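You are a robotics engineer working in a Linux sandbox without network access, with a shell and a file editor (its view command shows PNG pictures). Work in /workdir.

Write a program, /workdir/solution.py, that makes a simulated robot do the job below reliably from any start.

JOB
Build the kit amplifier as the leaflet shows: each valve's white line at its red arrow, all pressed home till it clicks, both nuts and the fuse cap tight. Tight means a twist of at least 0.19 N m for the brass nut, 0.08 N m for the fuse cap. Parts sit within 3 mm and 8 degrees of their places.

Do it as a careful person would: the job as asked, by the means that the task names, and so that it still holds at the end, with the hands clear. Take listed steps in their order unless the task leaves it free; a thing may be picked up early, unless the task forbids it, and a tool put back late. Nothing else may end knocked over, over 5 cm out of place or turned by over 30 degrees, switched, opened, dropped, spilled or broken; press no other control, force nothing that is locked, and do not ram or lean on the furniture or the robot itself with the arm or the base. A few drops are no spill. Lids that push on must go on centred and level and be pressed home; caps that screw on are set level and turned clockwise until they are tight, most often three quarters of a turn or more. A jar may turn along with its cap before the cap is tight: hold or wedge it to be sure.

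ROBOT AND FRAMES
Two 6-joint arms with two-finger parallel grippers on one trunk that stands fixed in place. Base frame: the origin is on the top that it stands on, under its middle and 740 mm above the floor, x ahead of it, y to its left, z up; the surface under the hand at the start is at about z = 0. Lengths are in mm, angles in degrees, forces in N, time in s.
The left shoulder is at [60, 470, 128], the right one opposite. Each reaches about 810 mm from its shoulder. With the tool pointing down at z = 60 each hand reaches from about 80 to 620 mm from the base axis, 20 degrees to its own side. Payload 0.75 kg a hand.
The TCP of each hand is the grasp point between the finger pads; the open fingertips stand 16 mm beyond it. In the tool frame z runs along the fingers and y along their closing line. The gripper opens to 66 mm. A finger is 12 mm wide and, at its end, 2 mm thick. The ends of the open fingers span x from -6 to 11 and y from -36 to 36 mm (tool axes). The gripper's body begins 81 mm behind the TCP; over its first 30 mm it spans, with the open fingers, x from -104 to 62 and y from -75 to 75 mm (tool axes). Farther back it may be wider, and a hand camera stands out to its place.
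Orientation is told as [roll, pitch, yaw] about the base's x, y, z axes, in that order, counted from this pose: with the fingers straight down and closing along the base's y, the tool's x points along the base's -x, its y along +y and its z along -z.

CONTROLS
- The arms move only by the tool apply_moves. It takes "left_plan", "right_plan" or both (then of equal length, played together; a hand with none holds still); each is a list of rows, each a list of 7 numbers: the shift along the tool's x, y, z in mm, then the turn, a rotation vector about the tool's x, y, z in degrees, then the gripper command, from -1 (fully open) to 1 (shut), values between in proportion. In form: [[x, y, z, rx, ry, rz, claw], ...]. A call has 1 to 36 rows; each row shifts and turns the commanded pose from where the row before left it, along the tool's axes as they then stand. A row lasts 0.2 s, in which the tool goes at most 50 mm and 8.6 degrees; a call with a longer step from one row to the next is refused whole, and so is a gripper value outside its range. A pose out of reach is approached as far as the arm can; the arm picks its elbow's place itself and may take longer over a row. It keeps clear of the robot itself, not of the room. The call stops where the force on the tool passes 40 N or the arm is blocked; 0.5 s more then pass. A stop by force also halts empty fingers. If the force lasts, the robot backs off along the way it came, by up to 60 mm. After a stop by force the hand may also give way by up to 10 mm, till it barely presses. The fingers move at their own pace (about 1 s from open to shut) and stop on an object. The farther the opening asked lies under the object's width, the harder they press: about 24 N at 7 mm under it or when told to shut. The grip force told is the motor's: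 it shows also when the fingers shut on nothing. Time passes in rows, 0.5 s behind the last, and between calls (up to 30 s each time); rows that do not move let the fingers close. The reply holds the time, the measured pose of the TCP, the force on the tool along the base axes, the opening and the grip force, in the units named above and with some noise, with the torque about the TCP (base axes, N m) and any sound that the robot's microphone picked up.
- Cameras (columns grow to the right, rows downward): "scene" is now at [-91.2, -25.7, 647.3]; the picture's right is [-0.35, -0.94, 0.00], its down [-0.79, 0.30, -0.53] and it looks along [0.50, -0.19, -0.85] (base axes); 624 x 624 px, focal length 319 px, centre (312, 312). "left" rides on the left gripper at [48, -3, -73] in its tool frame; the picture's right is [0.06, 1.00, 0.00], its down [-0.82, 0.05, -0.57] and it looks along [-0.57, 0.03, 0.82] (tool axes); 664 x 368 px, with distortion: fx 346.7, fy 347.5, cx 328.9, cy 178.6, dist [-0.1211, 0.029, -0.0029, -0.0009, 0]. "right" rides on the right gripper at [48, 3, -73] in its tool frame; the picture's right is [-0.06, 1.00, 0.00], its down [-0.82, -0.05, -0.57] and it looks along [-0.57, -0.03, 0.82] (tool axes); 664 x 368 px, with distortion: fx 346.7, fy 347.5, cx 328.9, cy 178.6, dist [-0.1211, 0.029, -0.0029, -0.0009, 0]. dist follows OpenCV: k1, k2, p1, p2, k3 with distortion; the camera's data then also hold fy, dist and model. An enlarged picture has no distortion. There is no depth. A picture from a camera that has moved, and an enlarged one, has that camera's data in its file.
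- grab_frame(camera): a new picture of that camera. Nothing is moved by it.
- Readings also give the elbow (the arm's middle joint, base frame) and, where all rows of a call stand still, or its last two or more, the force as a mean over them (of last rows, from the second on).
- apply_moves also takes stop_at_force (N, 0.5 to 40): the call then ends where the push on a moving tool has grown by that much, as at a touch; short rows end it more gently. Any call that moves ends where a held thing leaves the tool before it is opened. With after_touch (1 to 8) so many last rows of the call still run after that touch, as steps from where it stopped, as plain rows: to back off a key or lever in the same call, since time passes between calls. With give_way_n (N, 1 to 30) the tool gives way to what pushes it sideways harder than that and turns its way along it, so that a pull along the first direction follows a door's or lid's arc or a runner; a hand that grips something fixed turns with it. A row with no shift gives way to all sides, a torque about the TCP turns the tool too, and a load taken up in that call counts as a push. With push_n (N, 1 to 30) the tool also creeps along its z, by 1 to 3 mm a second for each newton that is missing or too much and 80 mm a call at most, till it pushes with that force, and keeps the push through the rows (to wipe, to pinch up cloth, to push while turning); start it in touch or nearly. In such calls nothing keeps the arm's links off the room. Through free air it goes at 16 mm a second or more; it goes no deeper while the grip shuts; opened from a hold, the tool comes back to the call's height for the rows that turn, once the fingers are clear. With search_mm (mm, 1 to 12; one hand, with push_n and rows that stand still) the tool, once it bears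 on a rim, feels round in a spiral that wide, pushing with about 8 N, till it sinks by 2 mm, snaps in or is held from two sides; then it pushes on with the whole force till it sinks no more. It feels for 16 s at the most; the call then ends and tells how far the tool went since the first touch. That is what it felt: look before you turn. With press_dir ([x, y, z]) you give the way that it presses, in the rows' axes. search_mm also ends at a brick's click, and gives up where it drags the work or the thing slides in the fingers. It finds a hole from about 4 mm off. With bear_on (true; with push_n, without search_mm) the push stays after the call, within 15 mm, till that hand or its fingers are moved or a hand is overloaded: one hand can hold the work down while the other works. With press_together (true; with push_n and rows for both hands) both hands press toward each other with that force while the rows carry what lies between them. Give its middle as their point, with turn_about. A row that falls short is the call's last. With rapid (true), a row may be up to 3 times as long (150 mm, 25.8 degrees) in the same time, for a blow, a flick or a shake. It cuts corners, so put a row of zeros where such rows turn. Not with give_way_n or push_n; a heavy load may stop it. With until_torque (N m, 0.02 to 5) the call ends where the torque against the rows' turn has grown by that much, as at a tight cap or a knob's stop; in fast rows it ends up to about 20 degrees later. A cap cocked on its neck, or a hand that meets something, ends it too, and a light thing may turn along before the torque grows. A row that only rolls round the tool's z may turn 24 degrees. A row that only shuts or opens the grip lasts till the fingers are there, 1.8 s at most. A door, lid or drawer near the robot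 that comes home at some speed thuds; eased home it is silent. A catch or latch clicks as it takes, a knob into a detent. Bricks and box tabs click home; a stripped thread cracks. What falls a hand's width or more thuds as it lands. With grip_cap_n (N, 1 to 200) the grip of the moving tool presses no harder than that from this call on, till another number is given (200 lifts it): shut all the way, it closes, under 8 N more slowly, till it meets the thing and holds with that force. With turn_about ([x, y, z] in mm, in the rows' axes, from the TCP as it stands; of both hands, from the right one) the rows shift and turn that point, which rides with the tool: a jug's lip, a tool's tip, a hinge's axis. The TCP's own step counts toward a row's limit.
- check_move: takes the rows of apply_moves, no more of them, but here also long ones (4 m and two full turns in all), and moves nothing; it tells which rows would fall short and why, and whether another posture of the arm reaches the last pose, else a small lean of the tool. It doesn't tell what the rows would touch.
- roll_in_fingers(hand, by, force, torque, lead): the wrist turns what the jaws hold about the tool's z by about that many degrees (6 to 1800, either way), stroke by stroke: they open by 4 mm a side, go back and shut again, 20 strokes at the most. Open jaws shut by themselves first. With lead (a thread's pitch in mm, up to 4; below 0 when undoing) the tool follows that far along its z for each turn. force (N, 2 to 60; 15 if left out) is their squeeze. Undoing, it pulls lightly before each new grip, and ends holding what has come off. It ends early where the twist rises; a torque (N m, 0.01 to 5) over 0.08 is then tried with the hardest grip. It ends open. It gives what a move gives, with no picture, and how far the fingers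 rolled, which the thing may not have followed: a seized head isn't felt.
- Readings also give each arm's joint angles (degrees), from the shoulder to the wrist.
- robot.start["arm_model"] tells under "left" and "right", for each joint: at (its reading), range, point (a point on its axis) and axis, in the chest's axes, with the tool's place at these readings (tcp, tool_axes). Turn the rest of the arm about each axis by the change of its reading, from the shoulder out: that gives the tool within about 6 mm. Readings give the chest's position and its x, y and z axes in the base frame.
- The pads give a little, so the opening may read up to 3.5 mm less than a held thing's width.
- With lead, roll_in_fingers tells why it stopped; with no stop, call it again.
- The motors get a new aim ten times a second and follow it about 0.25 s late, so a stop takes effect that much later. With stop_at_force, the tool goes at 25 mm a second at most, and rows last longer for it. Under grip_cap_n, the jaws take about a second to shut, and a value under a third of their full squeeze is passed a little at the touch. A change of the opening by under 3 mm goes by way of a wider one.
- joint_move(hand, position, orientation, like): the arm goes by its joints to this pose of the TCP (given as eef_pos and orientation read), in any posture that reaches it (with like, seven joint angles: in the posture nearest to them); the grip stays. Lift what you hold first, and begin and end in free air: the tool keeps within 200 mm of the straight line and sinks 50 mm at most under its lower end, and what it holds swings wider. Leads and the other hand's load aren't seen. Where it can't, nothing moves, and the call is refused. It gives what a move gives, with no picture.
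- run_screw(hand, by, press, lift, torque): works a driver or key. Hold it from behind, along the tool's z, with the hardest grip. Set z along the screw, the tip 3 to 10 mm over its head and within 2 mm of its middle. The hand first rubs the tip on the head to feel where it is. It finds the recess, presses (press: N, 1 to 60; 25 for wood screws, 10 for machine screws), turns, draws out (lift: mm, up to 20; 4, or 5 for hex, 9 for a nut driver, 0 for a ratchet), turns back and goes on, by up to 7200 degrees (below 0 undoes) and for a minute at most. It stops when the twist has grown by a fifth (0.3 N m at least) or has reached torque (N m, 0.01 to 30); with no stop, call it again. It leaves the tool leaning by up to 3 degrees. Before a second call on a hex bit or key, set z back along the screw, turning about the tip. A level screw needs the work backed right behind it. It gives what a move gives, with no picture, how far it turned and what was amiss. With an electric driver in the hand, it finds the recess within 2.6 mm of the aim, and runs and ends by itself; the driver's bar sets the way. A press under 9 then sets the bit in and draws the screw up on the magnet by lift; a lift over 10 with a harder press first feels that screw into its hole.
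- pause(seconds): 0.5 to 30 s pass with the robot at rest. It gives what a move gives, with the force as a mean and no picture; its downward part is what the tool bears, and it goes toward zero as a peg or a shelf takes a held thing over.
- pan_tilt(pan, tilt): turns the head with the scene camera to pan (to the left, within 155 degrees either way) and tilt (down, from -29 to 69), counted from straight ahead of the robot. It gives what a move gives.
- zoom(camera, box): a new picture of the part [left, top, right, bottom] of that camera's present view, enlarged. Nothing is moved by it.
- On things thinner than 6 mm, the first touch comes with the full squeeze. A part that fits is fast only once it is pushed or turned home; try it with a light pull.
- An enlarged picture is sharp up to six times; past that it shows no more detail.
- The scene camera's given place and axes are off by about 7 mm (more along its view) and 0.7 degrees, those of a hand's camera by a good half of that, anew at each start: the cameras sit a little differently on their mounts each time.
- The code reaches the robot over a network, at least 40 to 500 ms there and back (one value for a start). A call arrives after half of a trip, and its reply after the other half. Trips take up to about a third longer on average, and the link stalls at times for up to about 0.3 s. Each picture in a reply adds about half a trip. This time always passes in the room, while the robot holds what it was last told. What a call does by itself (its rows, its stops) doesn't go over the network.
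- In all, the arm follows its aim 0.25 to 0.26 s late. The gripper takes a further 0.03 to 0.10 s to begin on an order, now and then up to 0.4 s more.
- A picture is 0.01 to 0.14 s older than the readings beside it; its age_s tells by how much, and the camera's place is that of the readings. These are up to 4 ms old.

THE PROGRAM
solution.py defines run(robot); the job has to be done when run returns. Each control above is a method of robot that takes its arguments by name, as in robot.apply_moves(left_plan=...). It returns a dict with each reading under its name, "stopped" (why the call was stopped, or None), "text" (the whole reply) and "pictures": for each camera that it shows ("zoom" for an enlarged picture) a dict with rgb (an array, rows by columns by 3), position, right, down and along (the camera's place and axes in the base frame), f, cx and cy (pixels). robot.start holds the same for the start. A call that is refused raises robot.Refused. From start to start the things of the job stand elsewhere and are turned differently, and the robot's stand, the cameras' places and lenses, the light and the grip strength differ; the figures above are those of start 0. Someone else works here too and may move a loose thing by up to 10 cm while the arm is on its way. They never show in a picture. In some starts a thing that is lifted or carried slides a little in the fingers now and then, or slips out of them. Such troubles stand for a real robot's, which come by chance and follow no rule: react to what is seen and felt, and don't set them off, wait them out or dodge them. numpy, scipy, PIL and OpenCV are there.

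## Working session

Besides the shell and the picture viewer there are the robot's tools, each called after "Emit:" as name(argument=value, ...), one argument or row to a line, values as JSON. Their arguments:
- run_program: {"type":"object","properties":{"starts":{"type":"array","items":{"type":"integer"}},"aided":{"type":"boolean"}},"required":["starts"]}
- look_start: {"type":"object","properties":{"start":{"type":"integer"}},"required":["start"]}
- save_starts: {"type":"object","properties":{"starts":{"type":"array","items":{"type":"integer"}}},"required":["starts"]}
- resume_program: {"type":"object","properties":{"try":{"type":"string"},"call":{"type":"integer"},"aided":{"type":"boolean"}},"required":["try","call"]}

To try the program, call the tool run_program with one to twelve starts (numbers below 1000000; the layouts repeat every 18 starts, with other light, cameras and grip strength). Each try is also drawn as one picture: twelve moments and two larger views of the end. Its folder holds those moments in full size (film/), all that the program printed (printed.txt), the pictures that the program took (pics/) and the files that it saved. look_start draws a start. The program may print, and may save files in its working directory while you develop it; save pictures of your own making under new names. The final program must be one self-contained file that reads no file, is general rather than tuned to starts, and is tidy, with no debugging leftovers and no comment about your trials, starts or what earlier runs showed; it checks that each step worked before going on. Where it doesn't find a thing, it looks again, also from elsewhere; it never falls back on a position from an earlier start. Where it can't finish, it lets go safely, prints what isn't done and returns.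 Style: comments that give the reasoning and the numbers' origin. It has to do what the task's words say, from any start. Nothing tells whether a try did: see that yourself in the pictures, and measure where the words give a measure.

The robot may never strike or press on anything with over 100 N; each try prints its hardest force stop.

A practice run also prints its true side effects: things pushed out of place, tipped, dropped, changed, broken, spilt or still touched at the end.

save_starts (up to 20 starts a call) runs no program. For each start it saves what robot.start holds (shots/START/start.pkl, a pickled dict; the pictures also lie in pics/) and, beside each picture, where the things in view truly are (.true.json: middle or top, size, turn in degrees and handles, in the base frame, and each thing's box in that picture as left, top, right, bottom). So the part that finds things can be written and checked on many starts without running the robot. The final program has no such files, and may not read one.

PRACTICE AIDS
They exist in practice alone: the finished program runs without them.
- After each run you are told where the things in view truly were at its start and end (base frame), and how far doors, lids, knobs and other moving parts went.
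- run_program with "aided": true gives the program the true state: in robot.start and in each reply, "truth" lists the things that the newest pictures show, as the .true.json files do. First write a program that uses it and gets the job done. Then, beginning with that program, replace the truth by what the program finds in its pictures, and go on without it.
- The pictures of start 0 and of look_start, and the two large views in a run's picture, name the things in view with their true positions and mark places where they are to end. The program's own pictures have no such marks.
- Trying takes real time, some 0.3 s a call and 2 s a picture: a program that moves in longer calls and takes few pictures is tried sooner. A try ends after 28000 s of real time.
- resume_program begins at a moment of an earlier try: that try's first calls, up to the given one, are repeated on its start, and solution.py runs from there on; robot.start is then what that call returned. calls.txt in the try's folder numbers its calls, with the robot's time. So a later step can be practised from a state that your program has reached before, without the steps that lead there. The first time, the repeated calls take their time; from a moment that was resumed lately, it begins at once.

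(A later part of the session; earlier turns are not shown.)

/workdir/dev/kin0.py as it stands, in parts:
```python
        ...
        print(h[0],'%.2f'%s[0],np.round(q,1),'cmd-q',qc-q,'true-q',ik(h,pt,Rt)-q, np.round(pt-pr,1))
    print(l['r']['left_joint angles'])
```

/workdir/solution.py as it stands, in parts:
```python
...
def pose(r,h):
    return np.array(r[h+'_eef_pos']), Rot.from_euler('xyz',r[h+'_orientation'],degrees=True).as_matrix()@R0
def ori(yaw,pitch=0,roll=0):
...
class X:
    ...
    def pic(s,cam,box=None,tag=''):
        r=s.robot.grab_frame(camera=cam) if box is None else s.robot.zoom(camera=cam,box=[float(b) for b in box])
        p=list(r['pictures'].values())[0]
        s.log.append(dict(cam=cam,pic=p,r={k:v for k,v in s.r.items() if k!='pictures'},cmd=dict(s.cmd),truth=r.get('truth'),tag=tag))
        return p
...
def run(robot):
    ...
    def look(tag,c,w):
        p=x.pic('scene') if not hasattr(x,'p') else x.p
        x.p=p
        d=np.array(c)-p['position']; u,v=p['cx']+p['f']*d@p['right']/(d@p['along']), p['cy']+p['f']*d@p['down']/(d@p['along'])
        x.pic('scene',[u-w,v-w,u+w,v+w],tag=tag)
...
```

```bash
cd /workdir
mkdir -p src; cat > src/10_geometry.py <<'EOF'
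"""Builds the kit amplifier in the order of its leaflet."""
import cv2
import numpy as np
from scipy.spatial.transform import Rotation

cv2.setNumThreads(1)

# Lengths are in mm and angles in degrees. A pose is a 4 x 4 matrix; a twist is a shift and a
# rotation vector, six numbers in all.

EX, EY, EZ = np.eye(3)


class Trouble(Exception):
    """A step did not work; the caller tries again or gives the part up."""


def frame(axes=None, at=(0, 0, 0)):
    pose = np.eye(4)
    pose[:3, 3] = at
    if axes is not None:
        pose[:3, :3] = axes
    return pose


def shift(x=0, y=0, z=0):
    return frame(at=(x, y, z))


def turn(axis, degrees):
    """A turn about the x, y or z axis (0, 1, 2)."""
    i, j = (axis + 1) % 3, (axis + 2) % 3
    pose = np.eye(4)
    pose[i, i] = pose[j, j] = np.cos(np.radians(degrees))
    pose[j, i] = np.sin(np.radians(degrees))
    pose[i, j] = -pose[j, i]
    return pose


def twist(x):
    return frame(cv2.Rodrigues(np.radians(np.asarray(x[3:], float)))[0], x[:3])


def untwist(pose):
    return np.r_[pose[:3, 3], Rotation.from_matrix(pose[:3, :3]).as_rotvec(degrees=True)]


def inverse(pose):
    return frame(pose[:3, :3].T, -pose[:3, 3] @ pose[:3, :3])


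def put(pose, points):
    return np.asarray(points, float) @ pose[:3, :3].T + pose[:3, 3]


def between(a, b, share):
    return a @ twist(share * untwist(inverse(a) @ b))


def length(v):
    return np.linalg.norm(v, axis=-1)


def unit(v):
    return v / (length(v)[..., None] + 1e-12)


def heading(v):
    return np.degrees(np.arctan2(v[1], v[0]))


def wrap(degrees):
    return (degrees + 180) % 360 - 180


def angle(a, b):
    return np.degrees(np.arctan2(length(np.cross(a, b)), a @ b))


def lean(pose):
    """How far the z axis of a pose is off the vertical."""
    return angle(pose[:3, 2], EZ)


def derivative(function, x, step=0.01):
    at = function(x)
    return at, np.array([(function(x + d) - at) / step for d in step * np.eye(len(x))]).T
EOF
cat > src/20_edges.py <<'EOF'


# ---------------------------------------------------------------------------------------------
# Pictures, and fitting the edges of a known shape to them
# ---------------------------------------------------------------------------------------------

def stated_pose(picture):
    u, _, v = np.linalg.svd(np.array([picture["right"], picture["down"], picture["along"]]).T)
    return frame(u @ v, picture["position"])


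class View:
    """A picture with the best known pose of its camera."""

    def __init__(self, picture, camera):
        self.camera = camera
        self.rgb = picture["rgb"]
        self.stated = self.pose = stated_pose(picture)
        self.focal = np.array([picture["f"], picture.get("fy", picture["f"])])
        self.centre = np.array([picture["cx"], picture["cy"]])
        self.lens = picture.get("dist")
        self.size = np.array(self.rgb.shape[1::-1])
        # The square root evens out contrast between sunlit and shaded places; the blur takes
        # the grain and the sharpening halos out.
        self.tone = cv2.GaussianBlur(np.sqrt(self.rgb.astype(np.float32) + 8) * 16, (0, 0), 0.8)
        self.covered = np.zeros(self.rgb.shape[:2], np.uint8)

    @property
    def eye(self):
        return self.pose[:3, 3]

    def project(self, points):
        seen = put(inverse(self.pose), points)
        # Points far outside the picture are held back, as the lens formula folds over there.
        xy = np.clip(seen[..., :2] / np.maximum(seen[..., 2:], 1.0), -2, 2)
        if self.lens is not None:
            k1, k2, p1, p2, _ = self.lens
            x, y = xy[..., 0], xy[..., 1]
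            r2 = x * x + y * y
            gain = 1 + k1 * r2 + k2 * r2 * r2
            xy = np.stack([x * gain + 2 * p1 * x * y + p2 * (r2 + 2 * x * x),
                           y * gain + p1 * (r2 + 2 * y * y) + 2 * p2 * x * y], -1)
        return xy * self.focal + self.centre

    def rays(self, pixels):
        xy = (np.asarray(pixels, float) - self.centre) / self.focal
        if self.lens is not None:
            xy = cv2.undistortPoints(xy.reshape(-1, 1, 2), np.eye(3), np.array(self.lens)
                                     ).reshape(xy.shape)
        return unit(np.concatenate([xy, np.ones_like(xy[..., :1])], -1)) @ self.pose[:3, :3].T

    def on_level(self, pixels, z):
        rays = self.rays(pixels)
        return self.eye + rays * (z - self.eye[2]) / np.minimum(rays[..., 2:], -0.05)

    def scale(self, point):
        """Pixels to the millimetre at a point."""
        return self.focal[0] / max((point - self.eye) @ self.pose[:3, 2], 1.0)

    def shows(self, pixels, border=3):
        inside = ((pixels > border) & (pixels < self.size - 1 - border)).all(-1)
        at = np.clip(pixels, 0, self.size - 1).astype(int)
        return inside & (self.covered[at[..., 1], at[..., 0]] == 0)

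    def cover(self, points):
        """Marks what a convex thing with these corners hides."""
        ahead = put(inverse(self.pose), points)[:, 2] > 5
        if ahead.sum() > 2:
            hull = cv2.convexHull(self.project(points[ahead]).round().astype(np.int32))
            cv2.fillConvexPoly(self.covered, hull, 1)

    def sample(self, pixels, image=None):
        at = np.atleast_2d(pixels).astype(np.float32)
        at = at if at.ndim == 3 else at[:, None]
        values = cv2.remap(self.tone if image is None else image, at[..., 0], at[..., 1],
                           cv2.INTER_LINEAR, borderMode=cv2.BORDER_REPLICATE)
        return values.reshape(pixels.shape[:-1] + (-1,))


# An outline is an array with a row for each sample of an edge: its place and the edge's way.

def arc(x, y, z, radius, count, start=0, end=360):
    a = np.radians(start + (np.arange(count) + 0.5) / count * (end - start))
    c, s = np.cos(a), np.sin(a)
    return np.stack([x + radius * c, y + radius * s, z + 0 * c, -s, c, 0 * c], 1)


def stroke(a, b, count):
    a, b = np.array(a, float), np.array(b, float)
    share = (np.arange(count)[:, None] + 0.5) / count
    return np.hstack([a + share * (b - a), np.tile(unit(b - a), (count, 1))])


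def moved(pose, outline):
    return np.hstack([put(pose, outline[:, :3]), outline[:, 3:] @ pose[:3, :3].T])


def behind(points, eye, pose, drums):
    """Which points are hidden by the drums (radius, foot, top) that stand on a pose's z axis."""
    local = inverse(pose)
    start, way = put(local, points), put(local, eye) - put(local, points)
    hidden = np.zeros(len(points), bool)
    rise = np.where(abs(way[:, 2]) < 1e-6, 1e-6, way[:, 2])
    nearest = -(start[:, :2] * way[:, :2]).sum(1) / ((way[:, :2] ** 2).sum(1) + 1e-9)
    for radius, foot, top in drums:
        a, b = (foot - start[:, 2]) / rise, (top - start[:, 2]) / rise
        low, high = np.maximum(np.minimum(a, b), 0), np.minimum(np.maximum(a, b), 1)
        at = start[:, :2] + np.clip(nearest, low, high)[:, None] * way[:, :2]
        hidden |= (low < high) & (length(at) < radius)
    return hidden


def in_picture(view, outline):
    """Pixels and edge normals of an outline that is given in the base frame."""
    pixels = view.project(outline[:, :3])
    along = unit(view.project(outline[:, :3] + 0.1 * outline[:, 3:]) - pixels)
    return pixels, np.stack([-along[:, 1], along[:, 0]], 1)


def nearest_edges(view, pixels, normals, reach):
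    """Offset along each normal to the most likely edge within reach, and that edge's weight."""
    steps = np.arange(-reach - 1, reach + 1.01, 0.5)
    lines = pixels[:, None] + steps[:, None] * normals[:, None]
    side = normals[:, None, ::-1] * (1.2, -1.2)
    profile = (view.sample(lines + side) + view.sample(lines - side)) / 2
    slope = length(profile[:, 2:] - profile[:, :-2])
    steps, middle = steps[2:-2], slope[:, 1:-1]
    peak = (middle >= slope[:, 2:]) & (middle > slope[:, :-2])
    # A strong edge counts no more than a clear one (slope 15), so that nearness decides.
    merit = peak * np.minimum(middle, 15) * np.exp(-0.5 * (steps / (0.6 * reach)) ** 2)
    row, best = np.arange(len(pixels)), merit.argmax(1)
    a, b, c = slope[row, best], slope[row, best + 1], slope[row, best + 2]
    offset = steps[best] + np.clip(0.25 * (a - c) / np.minimum(a - 2 * b + c, -1e-6), -0.5, 0.5)
    return offset, np.clip((b - 2) / 8, 0, 1) * (merit.max(1) > 0)


class Fit:
    """A shape's pose fitted to the edges in some views.

    outline(view, pose) gives the edges that the view should show, in the shape's own frame.
    spread is how far the pose may lie from the guess: six deviations along the shape's axes,
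    or their covariance. reaches are the search widths in pixels, one for each round.
    """

    def __init__(self, views, outline, guess, spread, reaches=(5, 4, 3, 2, 2), start=None):
        spread = np.asarray(spread, float)
        prior = np.diag(spread ** -2) if spread.ndim == 1 else np.linalg.inv(spread)
        self.pose = guess if start is None else start
        for reach in reaches:
            rows = np.vstack([self.measure(v, outline(v, self.pose), reach) for v in views])
            slopes, offsets, weights = rows[:, :6], rows[:, 6], rows[:, 7]
            drift, step = untwist(inverse(guess) @ self.pose), np.zeros(6)
            for _ in range(4):
                miss = offsets - slopes @ step
                robust = weights / (1 + (miss / (0.3 * reach)) ** 2) ** 2
                # Neighbouring samples share their errors: each counts as good to 1 pixel only.
                self.information = slopes.T @ (robust[:, None] * slopes)
                step = np.linalg.solve(self.information + prior,
                                       slopes.T @ (robust * offsets) - prior @ drift)
            self.pose = self.pose @ twist(step)
        self.covariance = np.linalg.inv(self.information + prior)
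        self.count = len(rows)
        self.hits = (weights * (abs(miss) < 0.9)).sum()
        self.support = self.hits / max(self.count, 1)

    def measure(self, view, outline, reach):
        placed = moved(self.pose, outline)
        pixels, normals = in_picture(view, placed)
        keep = view.shows(pixels)
        if not keep.any():
            return np.zeros((0, 8))
        offsets, weights = nearest_edges(view, pixels[keep], normals[keep], reach)
        slopes = np.stack([((view.project(placed[keep, :3] + 0.1 * axis) - pixels[keep])
                            * normals[keep]).sum(1) / 0.1 for axis in self.pose[:3, :3].T], 1)
        turning = np.radians(np.cross(outline[keep, :3], slopes))
        return np.column_stack([slopes, turning, offsets, weights])


class EdgeMap:
    """Edge strength in eight directions over a window of a view, for sliding outlines over it."""

    def __init__(self, view, middle, half, shrink=1.0, blur=1.0):
        self.view, self.shrink = view, shrink
        side = int(2 * half / shrink) + 1
        self.corner = np.asarray(middle) - half
        grid = self.corner + shrink * np.stack(np.meshgrid(*[np.arange(side)] * 2), -1)
        tone = view.sample(grid)
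        if shrink > 1.4:
            tone = (tone + sum(view.sample(grid + 0.4 * shrink * np.array(d))
                               for d in ((1, 0), (-1, 0), (0, 1), (0, -1)))) / 5
        dx, dy = cv2.Sobel(tone, -1, 1, 0) / 8, cv2.Sobel(tone, -1, 0, 1) / 8
        xx, xy, yy = (dx * dx).sum(2), (dx * dy).sum(2), (dy * dy).sum(2)
        turns = np.arange(8, dtype=np.float32)[:, None, None] * np.float32(np.pi / 8)
        c, s = np.cos(turns), np.sin(turns)
        power = c * c * xx + 2 * c * s * xy + s * s * yy
        # +1 on a clear edge of that direction, -1 on one across it, 0 on plain ground.
        self.maps = (2 * power - xx - yy) / (xx + yy + 6) * view.shows(grid, 1)
        for layer in self.maps:
            layer[:] = cv2.GaussianBlur(layer, (0, 0), blur)

    def slide(self, outline, reach):
        """Mean agreement of an outline (base frame) for all shifts within reach pixels."""
        pixels, normals = in_picture(self.view, outline)
        layers = np.round(np.arctan2(normals[:, 1], normals[:, 0]) * 8 / np.pi).astype(int) % 8
        n, side = int(reach / self.shrink), self.maps.shape[1]
        spots = np.round((pixels - self.corner) / self.shrink).astype(int) - n
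        total = np.zeros((2 * n + 1, 2 * n + 1), np.float32)
        for layer, (x, y) in zip(layers, spots):
            x0, y0 = max(x, 0), max(y, 0)
            x1, y1 = min(x + 2 * n + 1, side), min(y + 2 * n + 1, side)
            if x0 < x1 and y0 < y1:
                total[y0 - y:y1 - y, x0 - x:x1 - x] += self.maps[layer, y0:y1, x0:x1]
        return total / max(len(outline), 1)

    def best(self, outline, reach):
        """The best agreement and the shift in pixels that gives it."""
        scores = self.slide(outline, reach)
        y, x = np.unravel_index(scores.argmax(), scores.shape)
        return scores[y, x], (np.array([x, y]) - len(scores) // 2) * self.shrink
EOF
cat > src/30_chassis.py <<'EOF'


# ---------------------------------------------------------------------------------------------
# The chassis. Its frame lies on the table under its middle, x along it, y toward the back row.
# All sizes of the kit were measured in camera pictures taken from several sides.
# ---------------------------------------------------------------------------------------------

PLATE = 50.0
STUDS = [(-113.85, 58.5), (113.85, 58.5)]
CAPACITOR_SOCKETS = [(-53.4, 62.6), (53.4, 62.6)]
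RECTIFIER_SOCKET = (0.0, 56.6)
POWER_SOCKETS = [(-100.7, -12.0), (100.7, -12.0)]
SMALL_SOCKETS = [(-35.3, -8.0), (35.3, -8.0)]
SHAFTS = [(-29.1, -65.2), (29.1, -65.2)]
LAMP, FUSE_HOLDER = (-116.0, -67.5), (116.0, -67.5)

# Sockets: place, outer radius, height, radius of the hole, distance of the red arrow's tip.
SOCKETS = ([(at, 14.9, 8.7, 8.4, None) for at in CAPACITOR_SOCKETS]
           + [(at, 18.0, 10.7, 9.5, 21.1) for at in POWER_SOCKETS + [RECTIFIER_SOCKET]]
           + [(at, 11.5, 7.7, 6.0, 14.5) for at in SMALL_SOCKETS])


def flat_marks():
    """Edges of the chassis that look the same from every side."""
    edges = [arc(*LAMP, PLATE + 0.5, 9.5, 16)]
    for (x, y), radius, height, hole, arrow in SOCKETS:
        edges.append(arc(x, y, PLATE + height, radius, int(2 * radius)))
        edges.append(arc(x, y, PLATE + height, hole, 14, *((-30, 210) if arrow else (0, 360))))
        if arrow:
            tip, left, right = [(x + dx, y - arrow - dy, PLATE)
                                for dx, dy in ((0, 0), (-3.26, 5.3), (3.26, 5.3))]
            edges += [stroke(tip, left, 3), stroke(left, right, 3), stroke(right, tip, 3)]
    for side in (-1, 1):
        edges += [arc(side * 143.75, y, PLATE + 0.5, 2.1, 6) for y in (-89, 15, 89)]
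        edges += [stroke((side * 150, -90, PLATE), (side * 150, 90, PLATE), 16),
                  stroke((-145, side * 95, PLATE), (145, side * 95, PLATE), 24)]
    return np.vstack(edges)


FLAT_MARKS = flat_marks()


def chassis_outline(eye):
    """The bare chassis's edges as seen from a point in its own frame."""
    edges = [FLAT_MARKS]
    for at, radius in [s[:2] for s in SOCKETS] + [(FUSE_HOLDER, 10.3)]:
        facing = heading(eye[:2] - at)
        edges.append(arc(*at, PLATE, radius, 10, facing - 60, facing + 60))
    for at in STUDS:
        across = 2.93 * unit(np.cross(eye - (*at, 0), EZ))
        edges += [stroke((*at, PLATE + 5) + s * across, (*at, 90) + s * across, 8) for s in (-1, 1)]
    return np.vstack(edges)


def chassis_candidates(view):
    """Rough poses of the chassis, the likeliest first, by matching a sketch of its top."""
    step = 2.5
    x, y = np.meshgrid(np.arange(-100, 650, step), np.arange(-560, 460, step))
    pixels = view.project(np.stack([x, y, 0 * x + PLATE + 8], -1))
    top = view.sample(pixels, cv2.GaussianBlur(view.tone, (0, 0), 0.4 * step * view.scale(300 * EX)))
    # The blue channel sets the grey plate off against the wood; fine detail counts most.
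    top = top[..., 2] - 0.7 * cv2.GaussianBlur(top[..., 2], (0, 0), 6)
    side = 2 * int(185 / step) + 1
    sketch = np.zeros((side, side), np.float32)

    def spot(at):
        return tuple(int(round(16 * (v / step + side // 2))) for v in at)

    cv2.rectangle(sketch, spot((-150, -95)), spot((150, 95)), 0.5, -1, shift=4)
    for at, radius, _, hole, arrow in SOCKETS:
        shade = 0.0 if not arrow else 0.35 if at == RECTIFIER_SOCKET else 1.0
        cv2.circle(sketch, spot(at), int(16 * radius / step), shade, -1, shift=4)
        cv2.circle(sketch, spot(at), int(16 * hole / step), -0.2, -1, shift=4)
    cv2.circle(sketch, spot(FUSE_HOLDER), int(16 * 10 / step), -0.2, -1, shift=4)
    sketch = cv2.GaussianBlur(sketch, (0, 0), 0.8)
    sketch -= 0.7 * cv2.GaussianBlur(sketch, (0, 0), 6)
    found = []
    for yaw in range(0, 360, 3):
        turned = cv2.warpAffine(sketch, cv2.getRotationMatrix2D((side // 2,) * 2, -yaw, 1),
                                (side, side))
        _, score, _, (i, j) = cv2.minMaxLoc(cv2.matchTemplate(top, turned, cv2.TM_CCORR))
        middle = j + side // 2, i + side // 2
        found.append((score, shift(x[middle], y[middle]) @ turn(2, yaw)))
    return [pose for _, pose in sorted(found, key=lambda entry: -entry[0])[:4]]
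EOF
cat > src/40_arm.py <<'EOF'


# ---------------------------------------------------------------------------------------------
# The arms. Links and ranges are those of robot.start["arm_model"]; both arms are counted with
# the right arm's signs, and the joint that has no range is left out.
# ---------------------------------------------------------------------------------------------

UPPER_ARM, UPPER_ARM_BEND = np.hypot(60, 300), np.degrees(np.arctan2(60, 300))
FOREARM, WRIST_TO_TCP, OPENING = 300.0, 199.7, 66.0
TOOL_DOWN = turn(1, 180)
# Kept a few degrees inside the true ranges, and clear of the straight elbow and wrist.
JOINT_LOW = np.array([-165, -95, 24, -150, 12, -170])
JOINT_HIGH = np.array([165, 66, 168, 150, 123, 170])
# How far a command must lead each joint before its friction lets it slide, and the joints'
# stiffness in N mm a degree: both from steps back and forth in free air.
DEAD_BAND = np.array([0.3, 0.65, 0.65, 0.45, 0.35, 0.5])
STIFFNESS = np.array([2500.0, 3000.0, 1600.0, 250.0, 600.0, 180.0])


def links(shoulder, q):
    """Frames at the six joints (the axes are z, y, y, z, y, z) and at the TCP."""
    waist = shift(*shoulder) @ turn(2, q[0])
    upper = waist @ turn(1, q[1])
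    elbow = upper @ shift(60, 0, 300) @ turn(1, q[2])
    forearm = elbow @ turn(2, q[3])
    wrist = forearm @ shift(z=FOREARM) @ turn(1, q[4])
    hand = wrist @ turn(2, q[5])
    return waist, upper, elbow, forearm, wrist, hand, hand @ shift(z=WRIST_TO_TCP)


def joints(shoulder, tool):
    """Joint angles for a tool pose, elbow up; None where it is too far off."""
    wrist = put(tool, -WRIST_TO_TCP * EZ) - shoulder
    far = length(wrist)
    if not 30 < far < UPPER_ARM + FOREARM:
        return None
    bend = np.arccos((far ** 2 - UPPER_ARM ** 2 - FOREARM ** 2) / (2 * UPPER_ARM * FOREARM))
    lift = np.arctan2(FOREARM * np.sin(bend), UPPER_ARM + FOREARM * np.cos(bend))
    q0 = heading(wrist)
    q1 = np.degrees(np.arctan2(length(wrist[:2]), wrist[2]) - lift) - UPPER_ARM_BEND
    q2 = np.degrees(bend) + UPPER_ARM_BEND
    m = turn(1, -q1 - q2) @ turn(2, -q0) @ tool
    return np.array([q0, q1, q2, heading(m[:2, 2]), heading((m[2, 2], length(m[:2, 2]))),
                     heading((-m[2, 0], m[2, 1]))])


class Calibration:
    """A Kalman filter for all that the readings get wrong.

    For each arm: six joint offsets, its camera's seat (a twist) and the give of its three
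    pitch joints under their own weight. Then the scene camera's seat and the chassis's pose.
    Every picture of the chassis ties them together.
    """

    ARM = {"left": slice(0, 15), "right": slice(15, 30)}
    SEAT = {"left": slice(6, 12), "right": slice(21, 27), "scene": slice(30, 36)}
    CHASSIS = slice(36, 42)

    def __init__(self):
        arm = [1.5, 1.5, 1.5, 2.5, 2.5, 2.5] + [3] * 3 + [0.4] * 3 + [0.4] * 3
        self.x = np.zeros(42)
        self.covariance = np.diag(np.array(arm * 2 + [6, 6, 9] + [0.6] * 3 + [1] * 6) ** 2)
        self.anchor = np.eye(4)
        self.arms = {}

    def free_chassis(self, rough):
        """Forgets where the chassis was; it still stands flat on the table."""
        self.anchor = rough
        self.x[self.CHASSIS] = 0
        self.covariance[self.CHASSIS] = self.covariance[:, self.CHASSIS] = 0
        self.covariance[self.CHASSIS, self.CHASSIS] = np.diag(
            np.array([20, 20, 0.5, 0.03, 0.03, 4]) ** 2)

    def chassis(self, x=None):
        return self.anchor @ twist((self.x if x is None else x)[self.CHASSIS])

    def offsets(self, name, q, x=None):
        """True minus read joint angles. The give follows the lever of the links beyond."""
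        own = (self.x if x is None else x)[self.ARM[name]]
        upper, fore, hand = np.sin(np.radians(np.cumsum(q[[1, 2, 4]]) + (UPPER_ARM_BEND, 0, 0)))
        return own[:6] + (0, own[12] * (upper + 0.6 * fore + 0.2 * hand),
                          own[13] * (fore + 0.3 * hand), 0, own[14] * hand, 0)

    def camera(self, view, x=None):
        x = self.x if x is None else x
        seat = twist(x[self.SEAT[view.camera]])
        if view.camera == "scene":
            return view.stated @ seat
        arm = self.arms[view.camera]
        q = view.joints + self.offsets(arm.name, view.joints, x)
        return links(arm.shoulder, q)[-1] @ arm.mount @ seat

    def apparent(self, view):
        """How the chassis's apparent pose in a view depends on the state, and its covariance."""
        back = inverse(self.chassis()) @ self.camera(view)
        _, slopes = derivative(
            lambda x: untwist(back @ inverse(self.camera(view, x)) @ self.chassis(x)), self.x)
        # What no constant explains, about the camera: 0.25 mm and 0.05 degrees a picture.
        _, loose = derivative(lambda x: untwist(back @ twist(x) @ inverse(back)), np.zeros(6))
        noise = loose @ np.diag(np.array([0.25] * 3 + [0.05] * 3) ** 2) @ loose.T
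        return slopes, noise, slopes @ self.covariance @ slopes.T + noise

    def learn(self, view, fit, slopes, noise):
        seen = untwist(inverse(self.chassis()) @ fit.pose)
        expected = slopes @ self.covariance @ slopes.T + noise
        # The fit has already weighed the picture against the expectation; pass that on.
        gain = self.covariance @ slopes.T @ np.linalg.inv(expected)
        self.x = self.x + gain @ seen
        self.covariance = self.covariance - gain @ (expected - fit.covariance) @ gain.T


class Arm:
    """One arm, moved by true poses of its TCP."""

    def __init__(self, robot, name, calibration):
        self.robot, self.name, self.calibration = robot, name, calibration
        calibration.arms[name] = self
        model = robot.start["arm_model"][name]
        self.shoulder = np.add(robot.start["chest position"], model["point"][1])
        self.signs = np.array([model["axis"][0][2], 1, 1] * 2)[[0, 1, 2, 3, 4, 3]]
        self.read(robot.start)
        self.mount = inverse(self.stated) @ stated_pose(robot.start["pictures"][name])
        self.command = self.stated
        self.synced = False
        self.sag = np.zeros(6)
        self.claw = -1.0

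    def read(self, reply):
        self.reply = reply
        axes = Rotation.from_euler("xyz", reply[self.name + "_orientation"], degrees=True)
        self.stated = frame(axes.as_matrix(), reply[self.name + "_eef_pos"]) @ TOOL_DOWN
        self.q = self.joints_at(self.stated)
        self.width = reply[self.name + "_width"]
        return reply

    def joints_at(self, stated):
        """The joint readings are rounded to 0.1 degree, the pose is finer: use that if it can."""
        told = np.delete(self.reply[self.name + "_joint angles"], 2) * self.signs
        q = joints(self.shoulder, stated)
        return told if q is None or q[2] < 20 else told + wrap(q - told)

    def pose_at(self, q):
        return links(self.shoulder, q + self.calibration.offsets(self.name, q))[-1]

    @property
    def pose(self):
        return self.pose_at(self.q)

    def solve(self, pose):
        """Joint readings that give a true pose; None out of reach."""
        q = joints(self.shoulder, pose)
        if q is not None:
            q = q - self.calibration.offsets(self.name, q - self.calibration.offsets(self.name, q))
            if (q > JOINT_LOW).all() and (q < JOINT_HIGH).all():
                return q
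        return None

    def play(self, commands, **options):
        """Plays commanded joint angles, a row for each, split up where a row would be too long."""
        rows = []
        for q in commands:
            goal = links(self.shoulder, q)[-1]
            whole = untwist(inverse(self.command) @ goal)
            count = int(max(length(whole[:3]) / 48, length(whole[3:]) / 8.4)) + 1
            for left in range(count, 0, -1):
                step = untwist(inverse(self.command) @ goal) / left
                self.command = self.command @ twist(step)
                rows.append([*map(float, step), float(self.claw)])
        for first in range(0, len(rows), 36):
            reply = self.send(rows[first:first + 36], **options)
            if reply["stopped"]:
                break
        return reply

    def send(self, rows, **options):
        reply = self.read(self.robot.apply_moves(**{self.name + "_plan": rows}, **options))
        if reply["stopped"] or "short" in reply["text"] or "push_n" in options:
            self.lose_command()
        return reply

    def lose_command(self):
        """After a stop or a guided move the robot's command is no longer the one counted here."""
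        self.command, self.synced = self.stated, False

    def sync(self):
        """joint_move takes an absolute pose, which makes the command known again."""
        if not self.synced:
            goal = links(self.shoulder, self.q + self.sag)[-1]
            turns = Rotation.from_matrix((goal @ TOOL_DOWN)[:3, :3]).as_euler("xyz", degrees=True)
            self.read(self.robot.joint_move(
                hand=self.name, position=goal[:3, 3].tolist(), orientation=turns.tolist(),
                like=self.reply[self.name + "_joint angles"]))
            self.command, self.synced = goal, True

    def follow(self, path, **options):
        """Runs through joint angles, each led by its dead band, and ends with no lead."""
        steps = np.diff([self.q, *path], axis=0)
        lead = np.clip(4 * steps, -DEAD_BAND, DEAD_BAND)
        commands = [*(path + lead), path[-1] + lead[-1], path[-1]]
        return self.play(np.array(commands) + self.sag, **options)

    def sweep(self, *stops):
        """Joint angles from here through the stops, one set for each row, slower at the end."""
        path, q = [], self.q
        for stop in stops:
            marks = [self.pose_at(q + (stop - q) * k / 4) for k in range(5)]
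            steps = np.array([untwist(inverse(a) @ b) for a, b in zip(marks, marks[1:])])
            count = int(4 * max(length(steps[:, :3]).max() / 40, length(steps[:, 3:]).max() / 7.5)) + 1
            path += [q + (stop - q) * (k + 1) / count for k in range(count)]
            q = stop
        before = path[-2] if len(path) > 1 else self.q
        return np.array(path[:-1] + [before + 0.7 * (q - before), q])

    def set_opening(self, width):
        self.claw = float(np.clip(1 - 2 * width / OPENING, -1, 1))
EOF
cat > build.py <<'EOF'
import sys,glob
src=''.join(open(f).read() for f in sorted(glob.glob('/workdir/src/*.py')))
extra=''.join('\n\n'+open(f).read() for f in sys.argv[1:])
open('/workdir/solution.py','w').write(src+extra)
open('/workdir/dev/lib.py','w').write(src)
compile(src+extra,'solution.py','exec')
EOF
python3 build.py; cd dev; cat > t1.py <<'EOF'
from lib import *
import pickle,time
np.set_printoptions(precision=2,suppress=True,linewidth=200)
for s in range(18):
    d=pickle.load(open(f'../shots/{s}/start.pkl','rb')); v=View(d['pictures']['scene'],'scene')
    T=time.time(); c=chassis_candidates(v); t=time.time()-T
    import json; tr=json.load(open(f'../shots/{s}/pics/000_scene.true.json'))['things'][0]
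    f=Fit([v],lambda v,p:chassis_outline(put(inverse(p),v.eye)),c[0],[10,10,10,.6,.6,3],(3,3,2,2,1.5))
    print(s,tr['centre'],tr['yaw'],untwist(c[0])[[0,1,5]],untwist(f.pose),'%.2f %.2f'%(f.support,t))
EOF
OPENBLAS_NUM_THREADS=1 python3 t1.py
```

```text
0 [218.0, -177.0, 54.0] 2.0 [ 217.5 -175.     3. ] [ 225.05 -179.2   -15.26    0.27    0.2     1.92] 0.91 0.38
1 [215.0, -124.0, 54.0] -79.0 [ 212.5 -122.5  -78. ] [ 220.98 -125.34  -16.25    0.26    0.24  -78.52] 0.85 0.38
2 [310.0, -20.0, 54.0] -90.0 [310.  -12.5 -90. ] [316.29 -13.11  -6.42   0.12  -0.01 -89.73] 0.82 0.36
3 [310.0, -20.0, 54.0] -90.0 [325. -15. -90.] [326.53 -14.41   2.62   0.64  -0.44 -89.79] 0.77 0.39
4 [267.0, -21.0, 54.0] -87.0 [252.5 -10.  -87. ] [260.75  -8.67 -13.31  -0.1    0.41 -86.81] 0.89 0.40
5 [267.0, -23.0, 54.0] -16.0 [275. -25. -15.] [275.24 -25.69  -0.66   0.07   0.02 -15.75] 0.87 0.39
6 [250.0, -67.0, 54.0] -88.0 [257.5 -65.  -87. ] [253.22 -62.74  10.63   0.55  -0.09 -88.18] 0.88 0.41
7 [303.0, -8.0, 54.0] -90.0 [307.5  -7.5 -90. ] [311.23  -6.3   -4.79   0.17  -0.13 -90.06] 0.89 0.41
8 [333.0, -22.0, 54.0] -92.0 [342.5 -25.  -93. ] [349.02 -25.58  -4.98   0.31  -0.2  -91.49] 0.88 0.41
9 [310.0, -70.0, 54.0] -90.0 [322.5 -72.5 -90. ] [332.04 -72.88  -9.     0.78  -0.36 -90.07] 0.77 0.45
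10 [285.0, -74.0, 54.0] -99.0 [300.  -67.5 -99. ] [297.72 -65.34   7.54   0.62  -0.3  -98.72] 0.83 0.38
11 [211.0, -126.0, 54.0] 86.0 [ 210. -130.   87.] [ 214.4  -131.48   -7.08    0.21   -0.11   85.84] 0.88 0.43
12 [219.0, -170.0, 54.0] -178.0 [ 212.5 -182.5  180. ] [ 213.38 -184.58   -0.72   -1.1    -0.16 -178.78] 0.84 0.52
13 [297.0, -33.0, 54.0] -87.0 [292.5 -35.  -87. ] [288.15 -33.32  11.83   0.25  -0.24 -87.42] 0.85 0.46
14 [310.0, -70.0, 54.0] -90.0 [307.5 -62.5 -90. ] [307.94 -63.52   2.22   0.27  -0.34 -89.58] 0.79 0.59
15 [320.0, -4.0, 54.0] -90.0 [322.5  -2.5 -90. ] [323.73  -3.51   2.54   0.33  -0.14 -89.99] 0.83 0.52
16 [259.0, -37.0, 54.0] -2.0 [260. -40.  -3.] [263.49 -40.79  -4.26   0.38   0.17  -2.48] 0.76 0.51
17 [296.0, -81.0, 54.0] 5.0 [300.  -77.5   6. ] [297.14 -77.24   3.99   0.07  -0.04   5.58] 0.86 0.38
```

```bash
cd /workdir; python3 - <<'EOF'
s=open('src/40_arm.py').read()
a=s.index("    def learn(self"); b=s.index("class Arm:")
s=s[:a]+'''    def learn(self, view, fit, slopes, noise):
        """Takes in a fit that was made with the expectation from apparent() as its prior."""
        expected = slopes @ self.covariance @ slopes.T + noise
        gain = self.covariance @ slopes.T @ np.linalg.inv(expected)
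        seen, before = inverse(view.pose) @ fit.pose, self.x
        for _ in range(3):
            miss = untwist(inverse(self.chassis()) @ self.camera(view) @ seen)
            self.x = before + gain @ (miss + slopes @ (self.x - before))
        self.covariance = self.covariance - gain @ (expected - fit.covariance) @ gain.T
        if view.camera != "scene":
            # Load and posture change the offsets a little, so the filter never quite freezes.
            first = self.ARM[view.camera].start
            self.covariance[range(first, first + 6), range(first, first + 6)] += 0.02 ** 2
        view.pose = self.chassis() @ inverse(seen)


def hand_hulls(width):
    """Corners of the gripper's convex pieces in the tool frame, for an opening."""
    def slab(xs, ys, z):
        return [(x, y, z) for x in xs for y in ys]

    hulls = [slab((-26, 30), (-76, 76), -75) + slab((-26, 58), (-76, 76), -102),
             slab((-112, 30), (-28, 28), -97) + slab((-112, 30), (-28, 28), -200)]
    for side in (-1, 1):
        tip, root = side * (width / 2 + np.array([0, 2.5])), side * (width / 2 + np.array([2, 22]))
        hulls.append(slab((-5, 8), tip, 16.5) + slab((-27, 31), root, -42)
                     + slab((-24, 28), root, -75))
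    return [np.array(hull, float) for hull in hulls]


'''+s[b:]
open('src/40_arm.py','w').write(s)
EOF
cat > dev/hooks.py <<'EOF'
import pickle, time, traceback
np.set_printoptions(precision=2, suppress=True, linewidth=200)
class Spy:
    """dev only: logs every call"""
    def __init__(s, robot):
        s._r=robot; s.start=robot.start; s.Refused=robot.Refused; s.log=[]; s.n=0; s.truth=robot.start.get('truth'); s.t=0; s.arms={}
    def __getattr__(s, name):
        def call(**kw):
            r=getattr(s._r,name)(**kw); s.n+=1; s.t=r.get('t',s.t)
            if r.get('truth') and r.get('pictures'): s.truth=r['truth']
            s.log.append(dict(n=s.n,name=name,kw=kw,r={k:v for k,v in r.items() if k not in('pictures','truth')},cmd={k:(a.command.copy(),a.synced) for k,a in s.arms.items()}))
            extra=[l for l in r['text'].split('\n') if not l.startswith(('t:','left_','right_','chest','head pan','left joints','right joints')) and 'it has an f' not in l and l.strip()]
            if extra and name not in('grab_frame',): print('   [%d %s]'%(s.n,name),' | '.join(extra),flush=True)
            return r
        return call
    def save(s): pickle.dump(s.log,open('calls.pkl','wb'))
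EOF
cat > dev/e_base.py <<'EOF'
def down(at,yaw,pitch=0): return shift(*at)@turn(2,yaw)@turn(1,pitch)@TOOL_DOWN
class B:
    def __init__(s,robot):
        s.robot=robot; s.cal=Calibration(); s.arms={n:Arm(robot,n,s.cal) for n in('left','right')}; robot.arms=s.arms; s.pics=[]
    def look(s,cam,at=None,half=None,tag=None):
        if at is None: p=s.robot.grab_frame(camera=cam)['pictures'][cam]
        else:
            v=View(s.robot.start['pictures'][cam],cam) if cam!='scene' else s.overview
            if cam!='scene': a=s.arms[cam]; v.joints=a.q
            v.pose=s.cal.camera(v); u=v.project(at); w=max(half*v.scale(at),26)*v.size/v.size.min(); u=np.clip(u,w,v.size-w)
            p=s.robot.zoom(camera=cam,box=[*map(float,u-w),*map(float,u+w)])['pictures']['zoom']
        v=View(p,cam)
        if cam!='scene': a=s.arms[cam]; v.joints=a.joints_at(v.stated@inverse(a.mount))
        v.pose=s.cal.camera(v)
        for a in s.arms.values():
            if cam in('scene',a.name):
                for h in hand_hulls(a.width)[(0 if cam=='scene' else 2):]: v.cover(put(a.pose,h))
        s.pics.append(dict(n=s.robot.n,p=p,cam=cam,pose=v.pose,tag=tag,chassis=s.cal.chassis(),tool={k:(a.pose,a.width) for k,a in s.arms.items()},truth=s.robot.truth))
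        return v
    def see(s,v,wide=False):
        out=lambda v,p: chassis_outline(put(inverse(p),v.eye))
        sl,no,ex=s.cal.apparent(v); guess=start=s.cal.chassis()
        if wide:
            em=EdgeMap(v,v.size/2,v.size.max()/2+20,2); best=[]
            for yaw in (-6,-3,0,3,6):
                p=guess@turn(2,yaw); sc,d=em.best(moved(p,out(v,p)),70); best.append((sc,d,p))
            sc,d,p=max(best,key=lambda b:b[0]); start=v.pose@twist(np.r_[0,0,0,np.degrees(d[::-1]/v.focal*(-1,1)),0])@inverse(v.pose)@p
        f=Fit([v],out,guess,ex,(8,6,4,3,2,2) if wide else (4,3,2,2),start)
        print('see',v.camera,'%.2f'%f.support,f.count,untwist(inverse(guess)@f.pose),flush=True)
        if f.support>.5: s.cal.learn(v,f,sl,no); s.pics[-1]['pose']=v.pose; s.pics[-1]['chassis']=s.cal.chassis()
        return f
    def go(s,a,*poses):
        qs=[a.solve(p) for p in poses]; assert all(q is not None for q in qs),[untwist(p) for p in poses]
        a.sync(); return a.follow(a.sweep(*qs))
    def park(s,a):
        p=a.pose.copy(); p[2,3]=max(p[2,3],230)
        s.go(a,*([p] if a.solve(p) is not None else []),down((300,a.shoulder[1],280),0))
    def setup(s,names=('left','right')):
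        for a in s.arms.values(): s.park(a)
        s.robot.pan_tilt(pan=0,tilt=60); s.overview=v=s.look('scene')
        s.cal.free_chassis(chassis_candidates(v)[0]); s.see(s.look('scene',put(s.cal.chassis(),50*EZ),190),True)
        for n in names:
            a=s.arms[n]; c=s.cal.chassis()[:3,3]; az=heading(c-a.shoulder)
            for i,(dy,pitch,z,back) in enumerate(((0,0,220,90),(60,0,190,70),(0,-25,190,110),(-60,0,190,70),(0,15,200,70))):
                P=c-put(turn(2,az+dy),back*EX); d=P[:2]-a.shoulder[:2]; P[:2]=a.shoulder[:2]+unit(d)*min(length(d),470); P[2]=z
                s.go(a,down(P,az+dy,pitch)); s.see(s.look(n),i<3)
            s.park(a)
        print('chassis',untwist(s.cal.chassis())); print(s.cal.x[:30].reshape(2,15)); print(np.sqrt(np.diag(s.cal.covariance)))
def run(robot):
    robot=Spy(robot); b=B(robot); T=time.time()
    try: experiment(b)
    except Exception: traceback.print_exc()
    robot.save(); pickle.dump(b.pics,open('pics.pkl','wb')); print('real',time.time()-T)
EOF
cat > dev/e1.py <<'EOF'
def experiment(b):
    b.setup()
    for n in ('left','right'):
      a=b.arms[n]; s=np.sign(a.shoulder[1])
      for P in ((300,s*400,200),(330,s*30,190)):
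        b.go(a,down(P,-s*30)); q=a.solve(down(P,-s*30))
        print('arrive',q-a.q)
        for sg in (1,-1,1):
            d=sg*np.array([1,1,-1,1,1,1])
            a.play([q+d*k for k in (1,2,3,3)]); print(' push',q+3*d-a.q)
            b.robot.pause(seconds=1.0); a.read(b.robot.pause(seconds=1.0)); print('  rest',q+3*d-a.q)
        a.follow(np.array([q])); print('follow',q-a.q)
        for k in range(3): a.follow(np.array([q])); print('again',q-a.q,untwist(inverse(a.pose_at(q))@a.pose))
        a.read(b.robot.pause(seconds=8.0)); print('  long',q-a.q)
      b.park(a)
EOF
python3 build.py dev/hooks.py dev/e_base.py dev/e1.py
```

```text
(no output)
```

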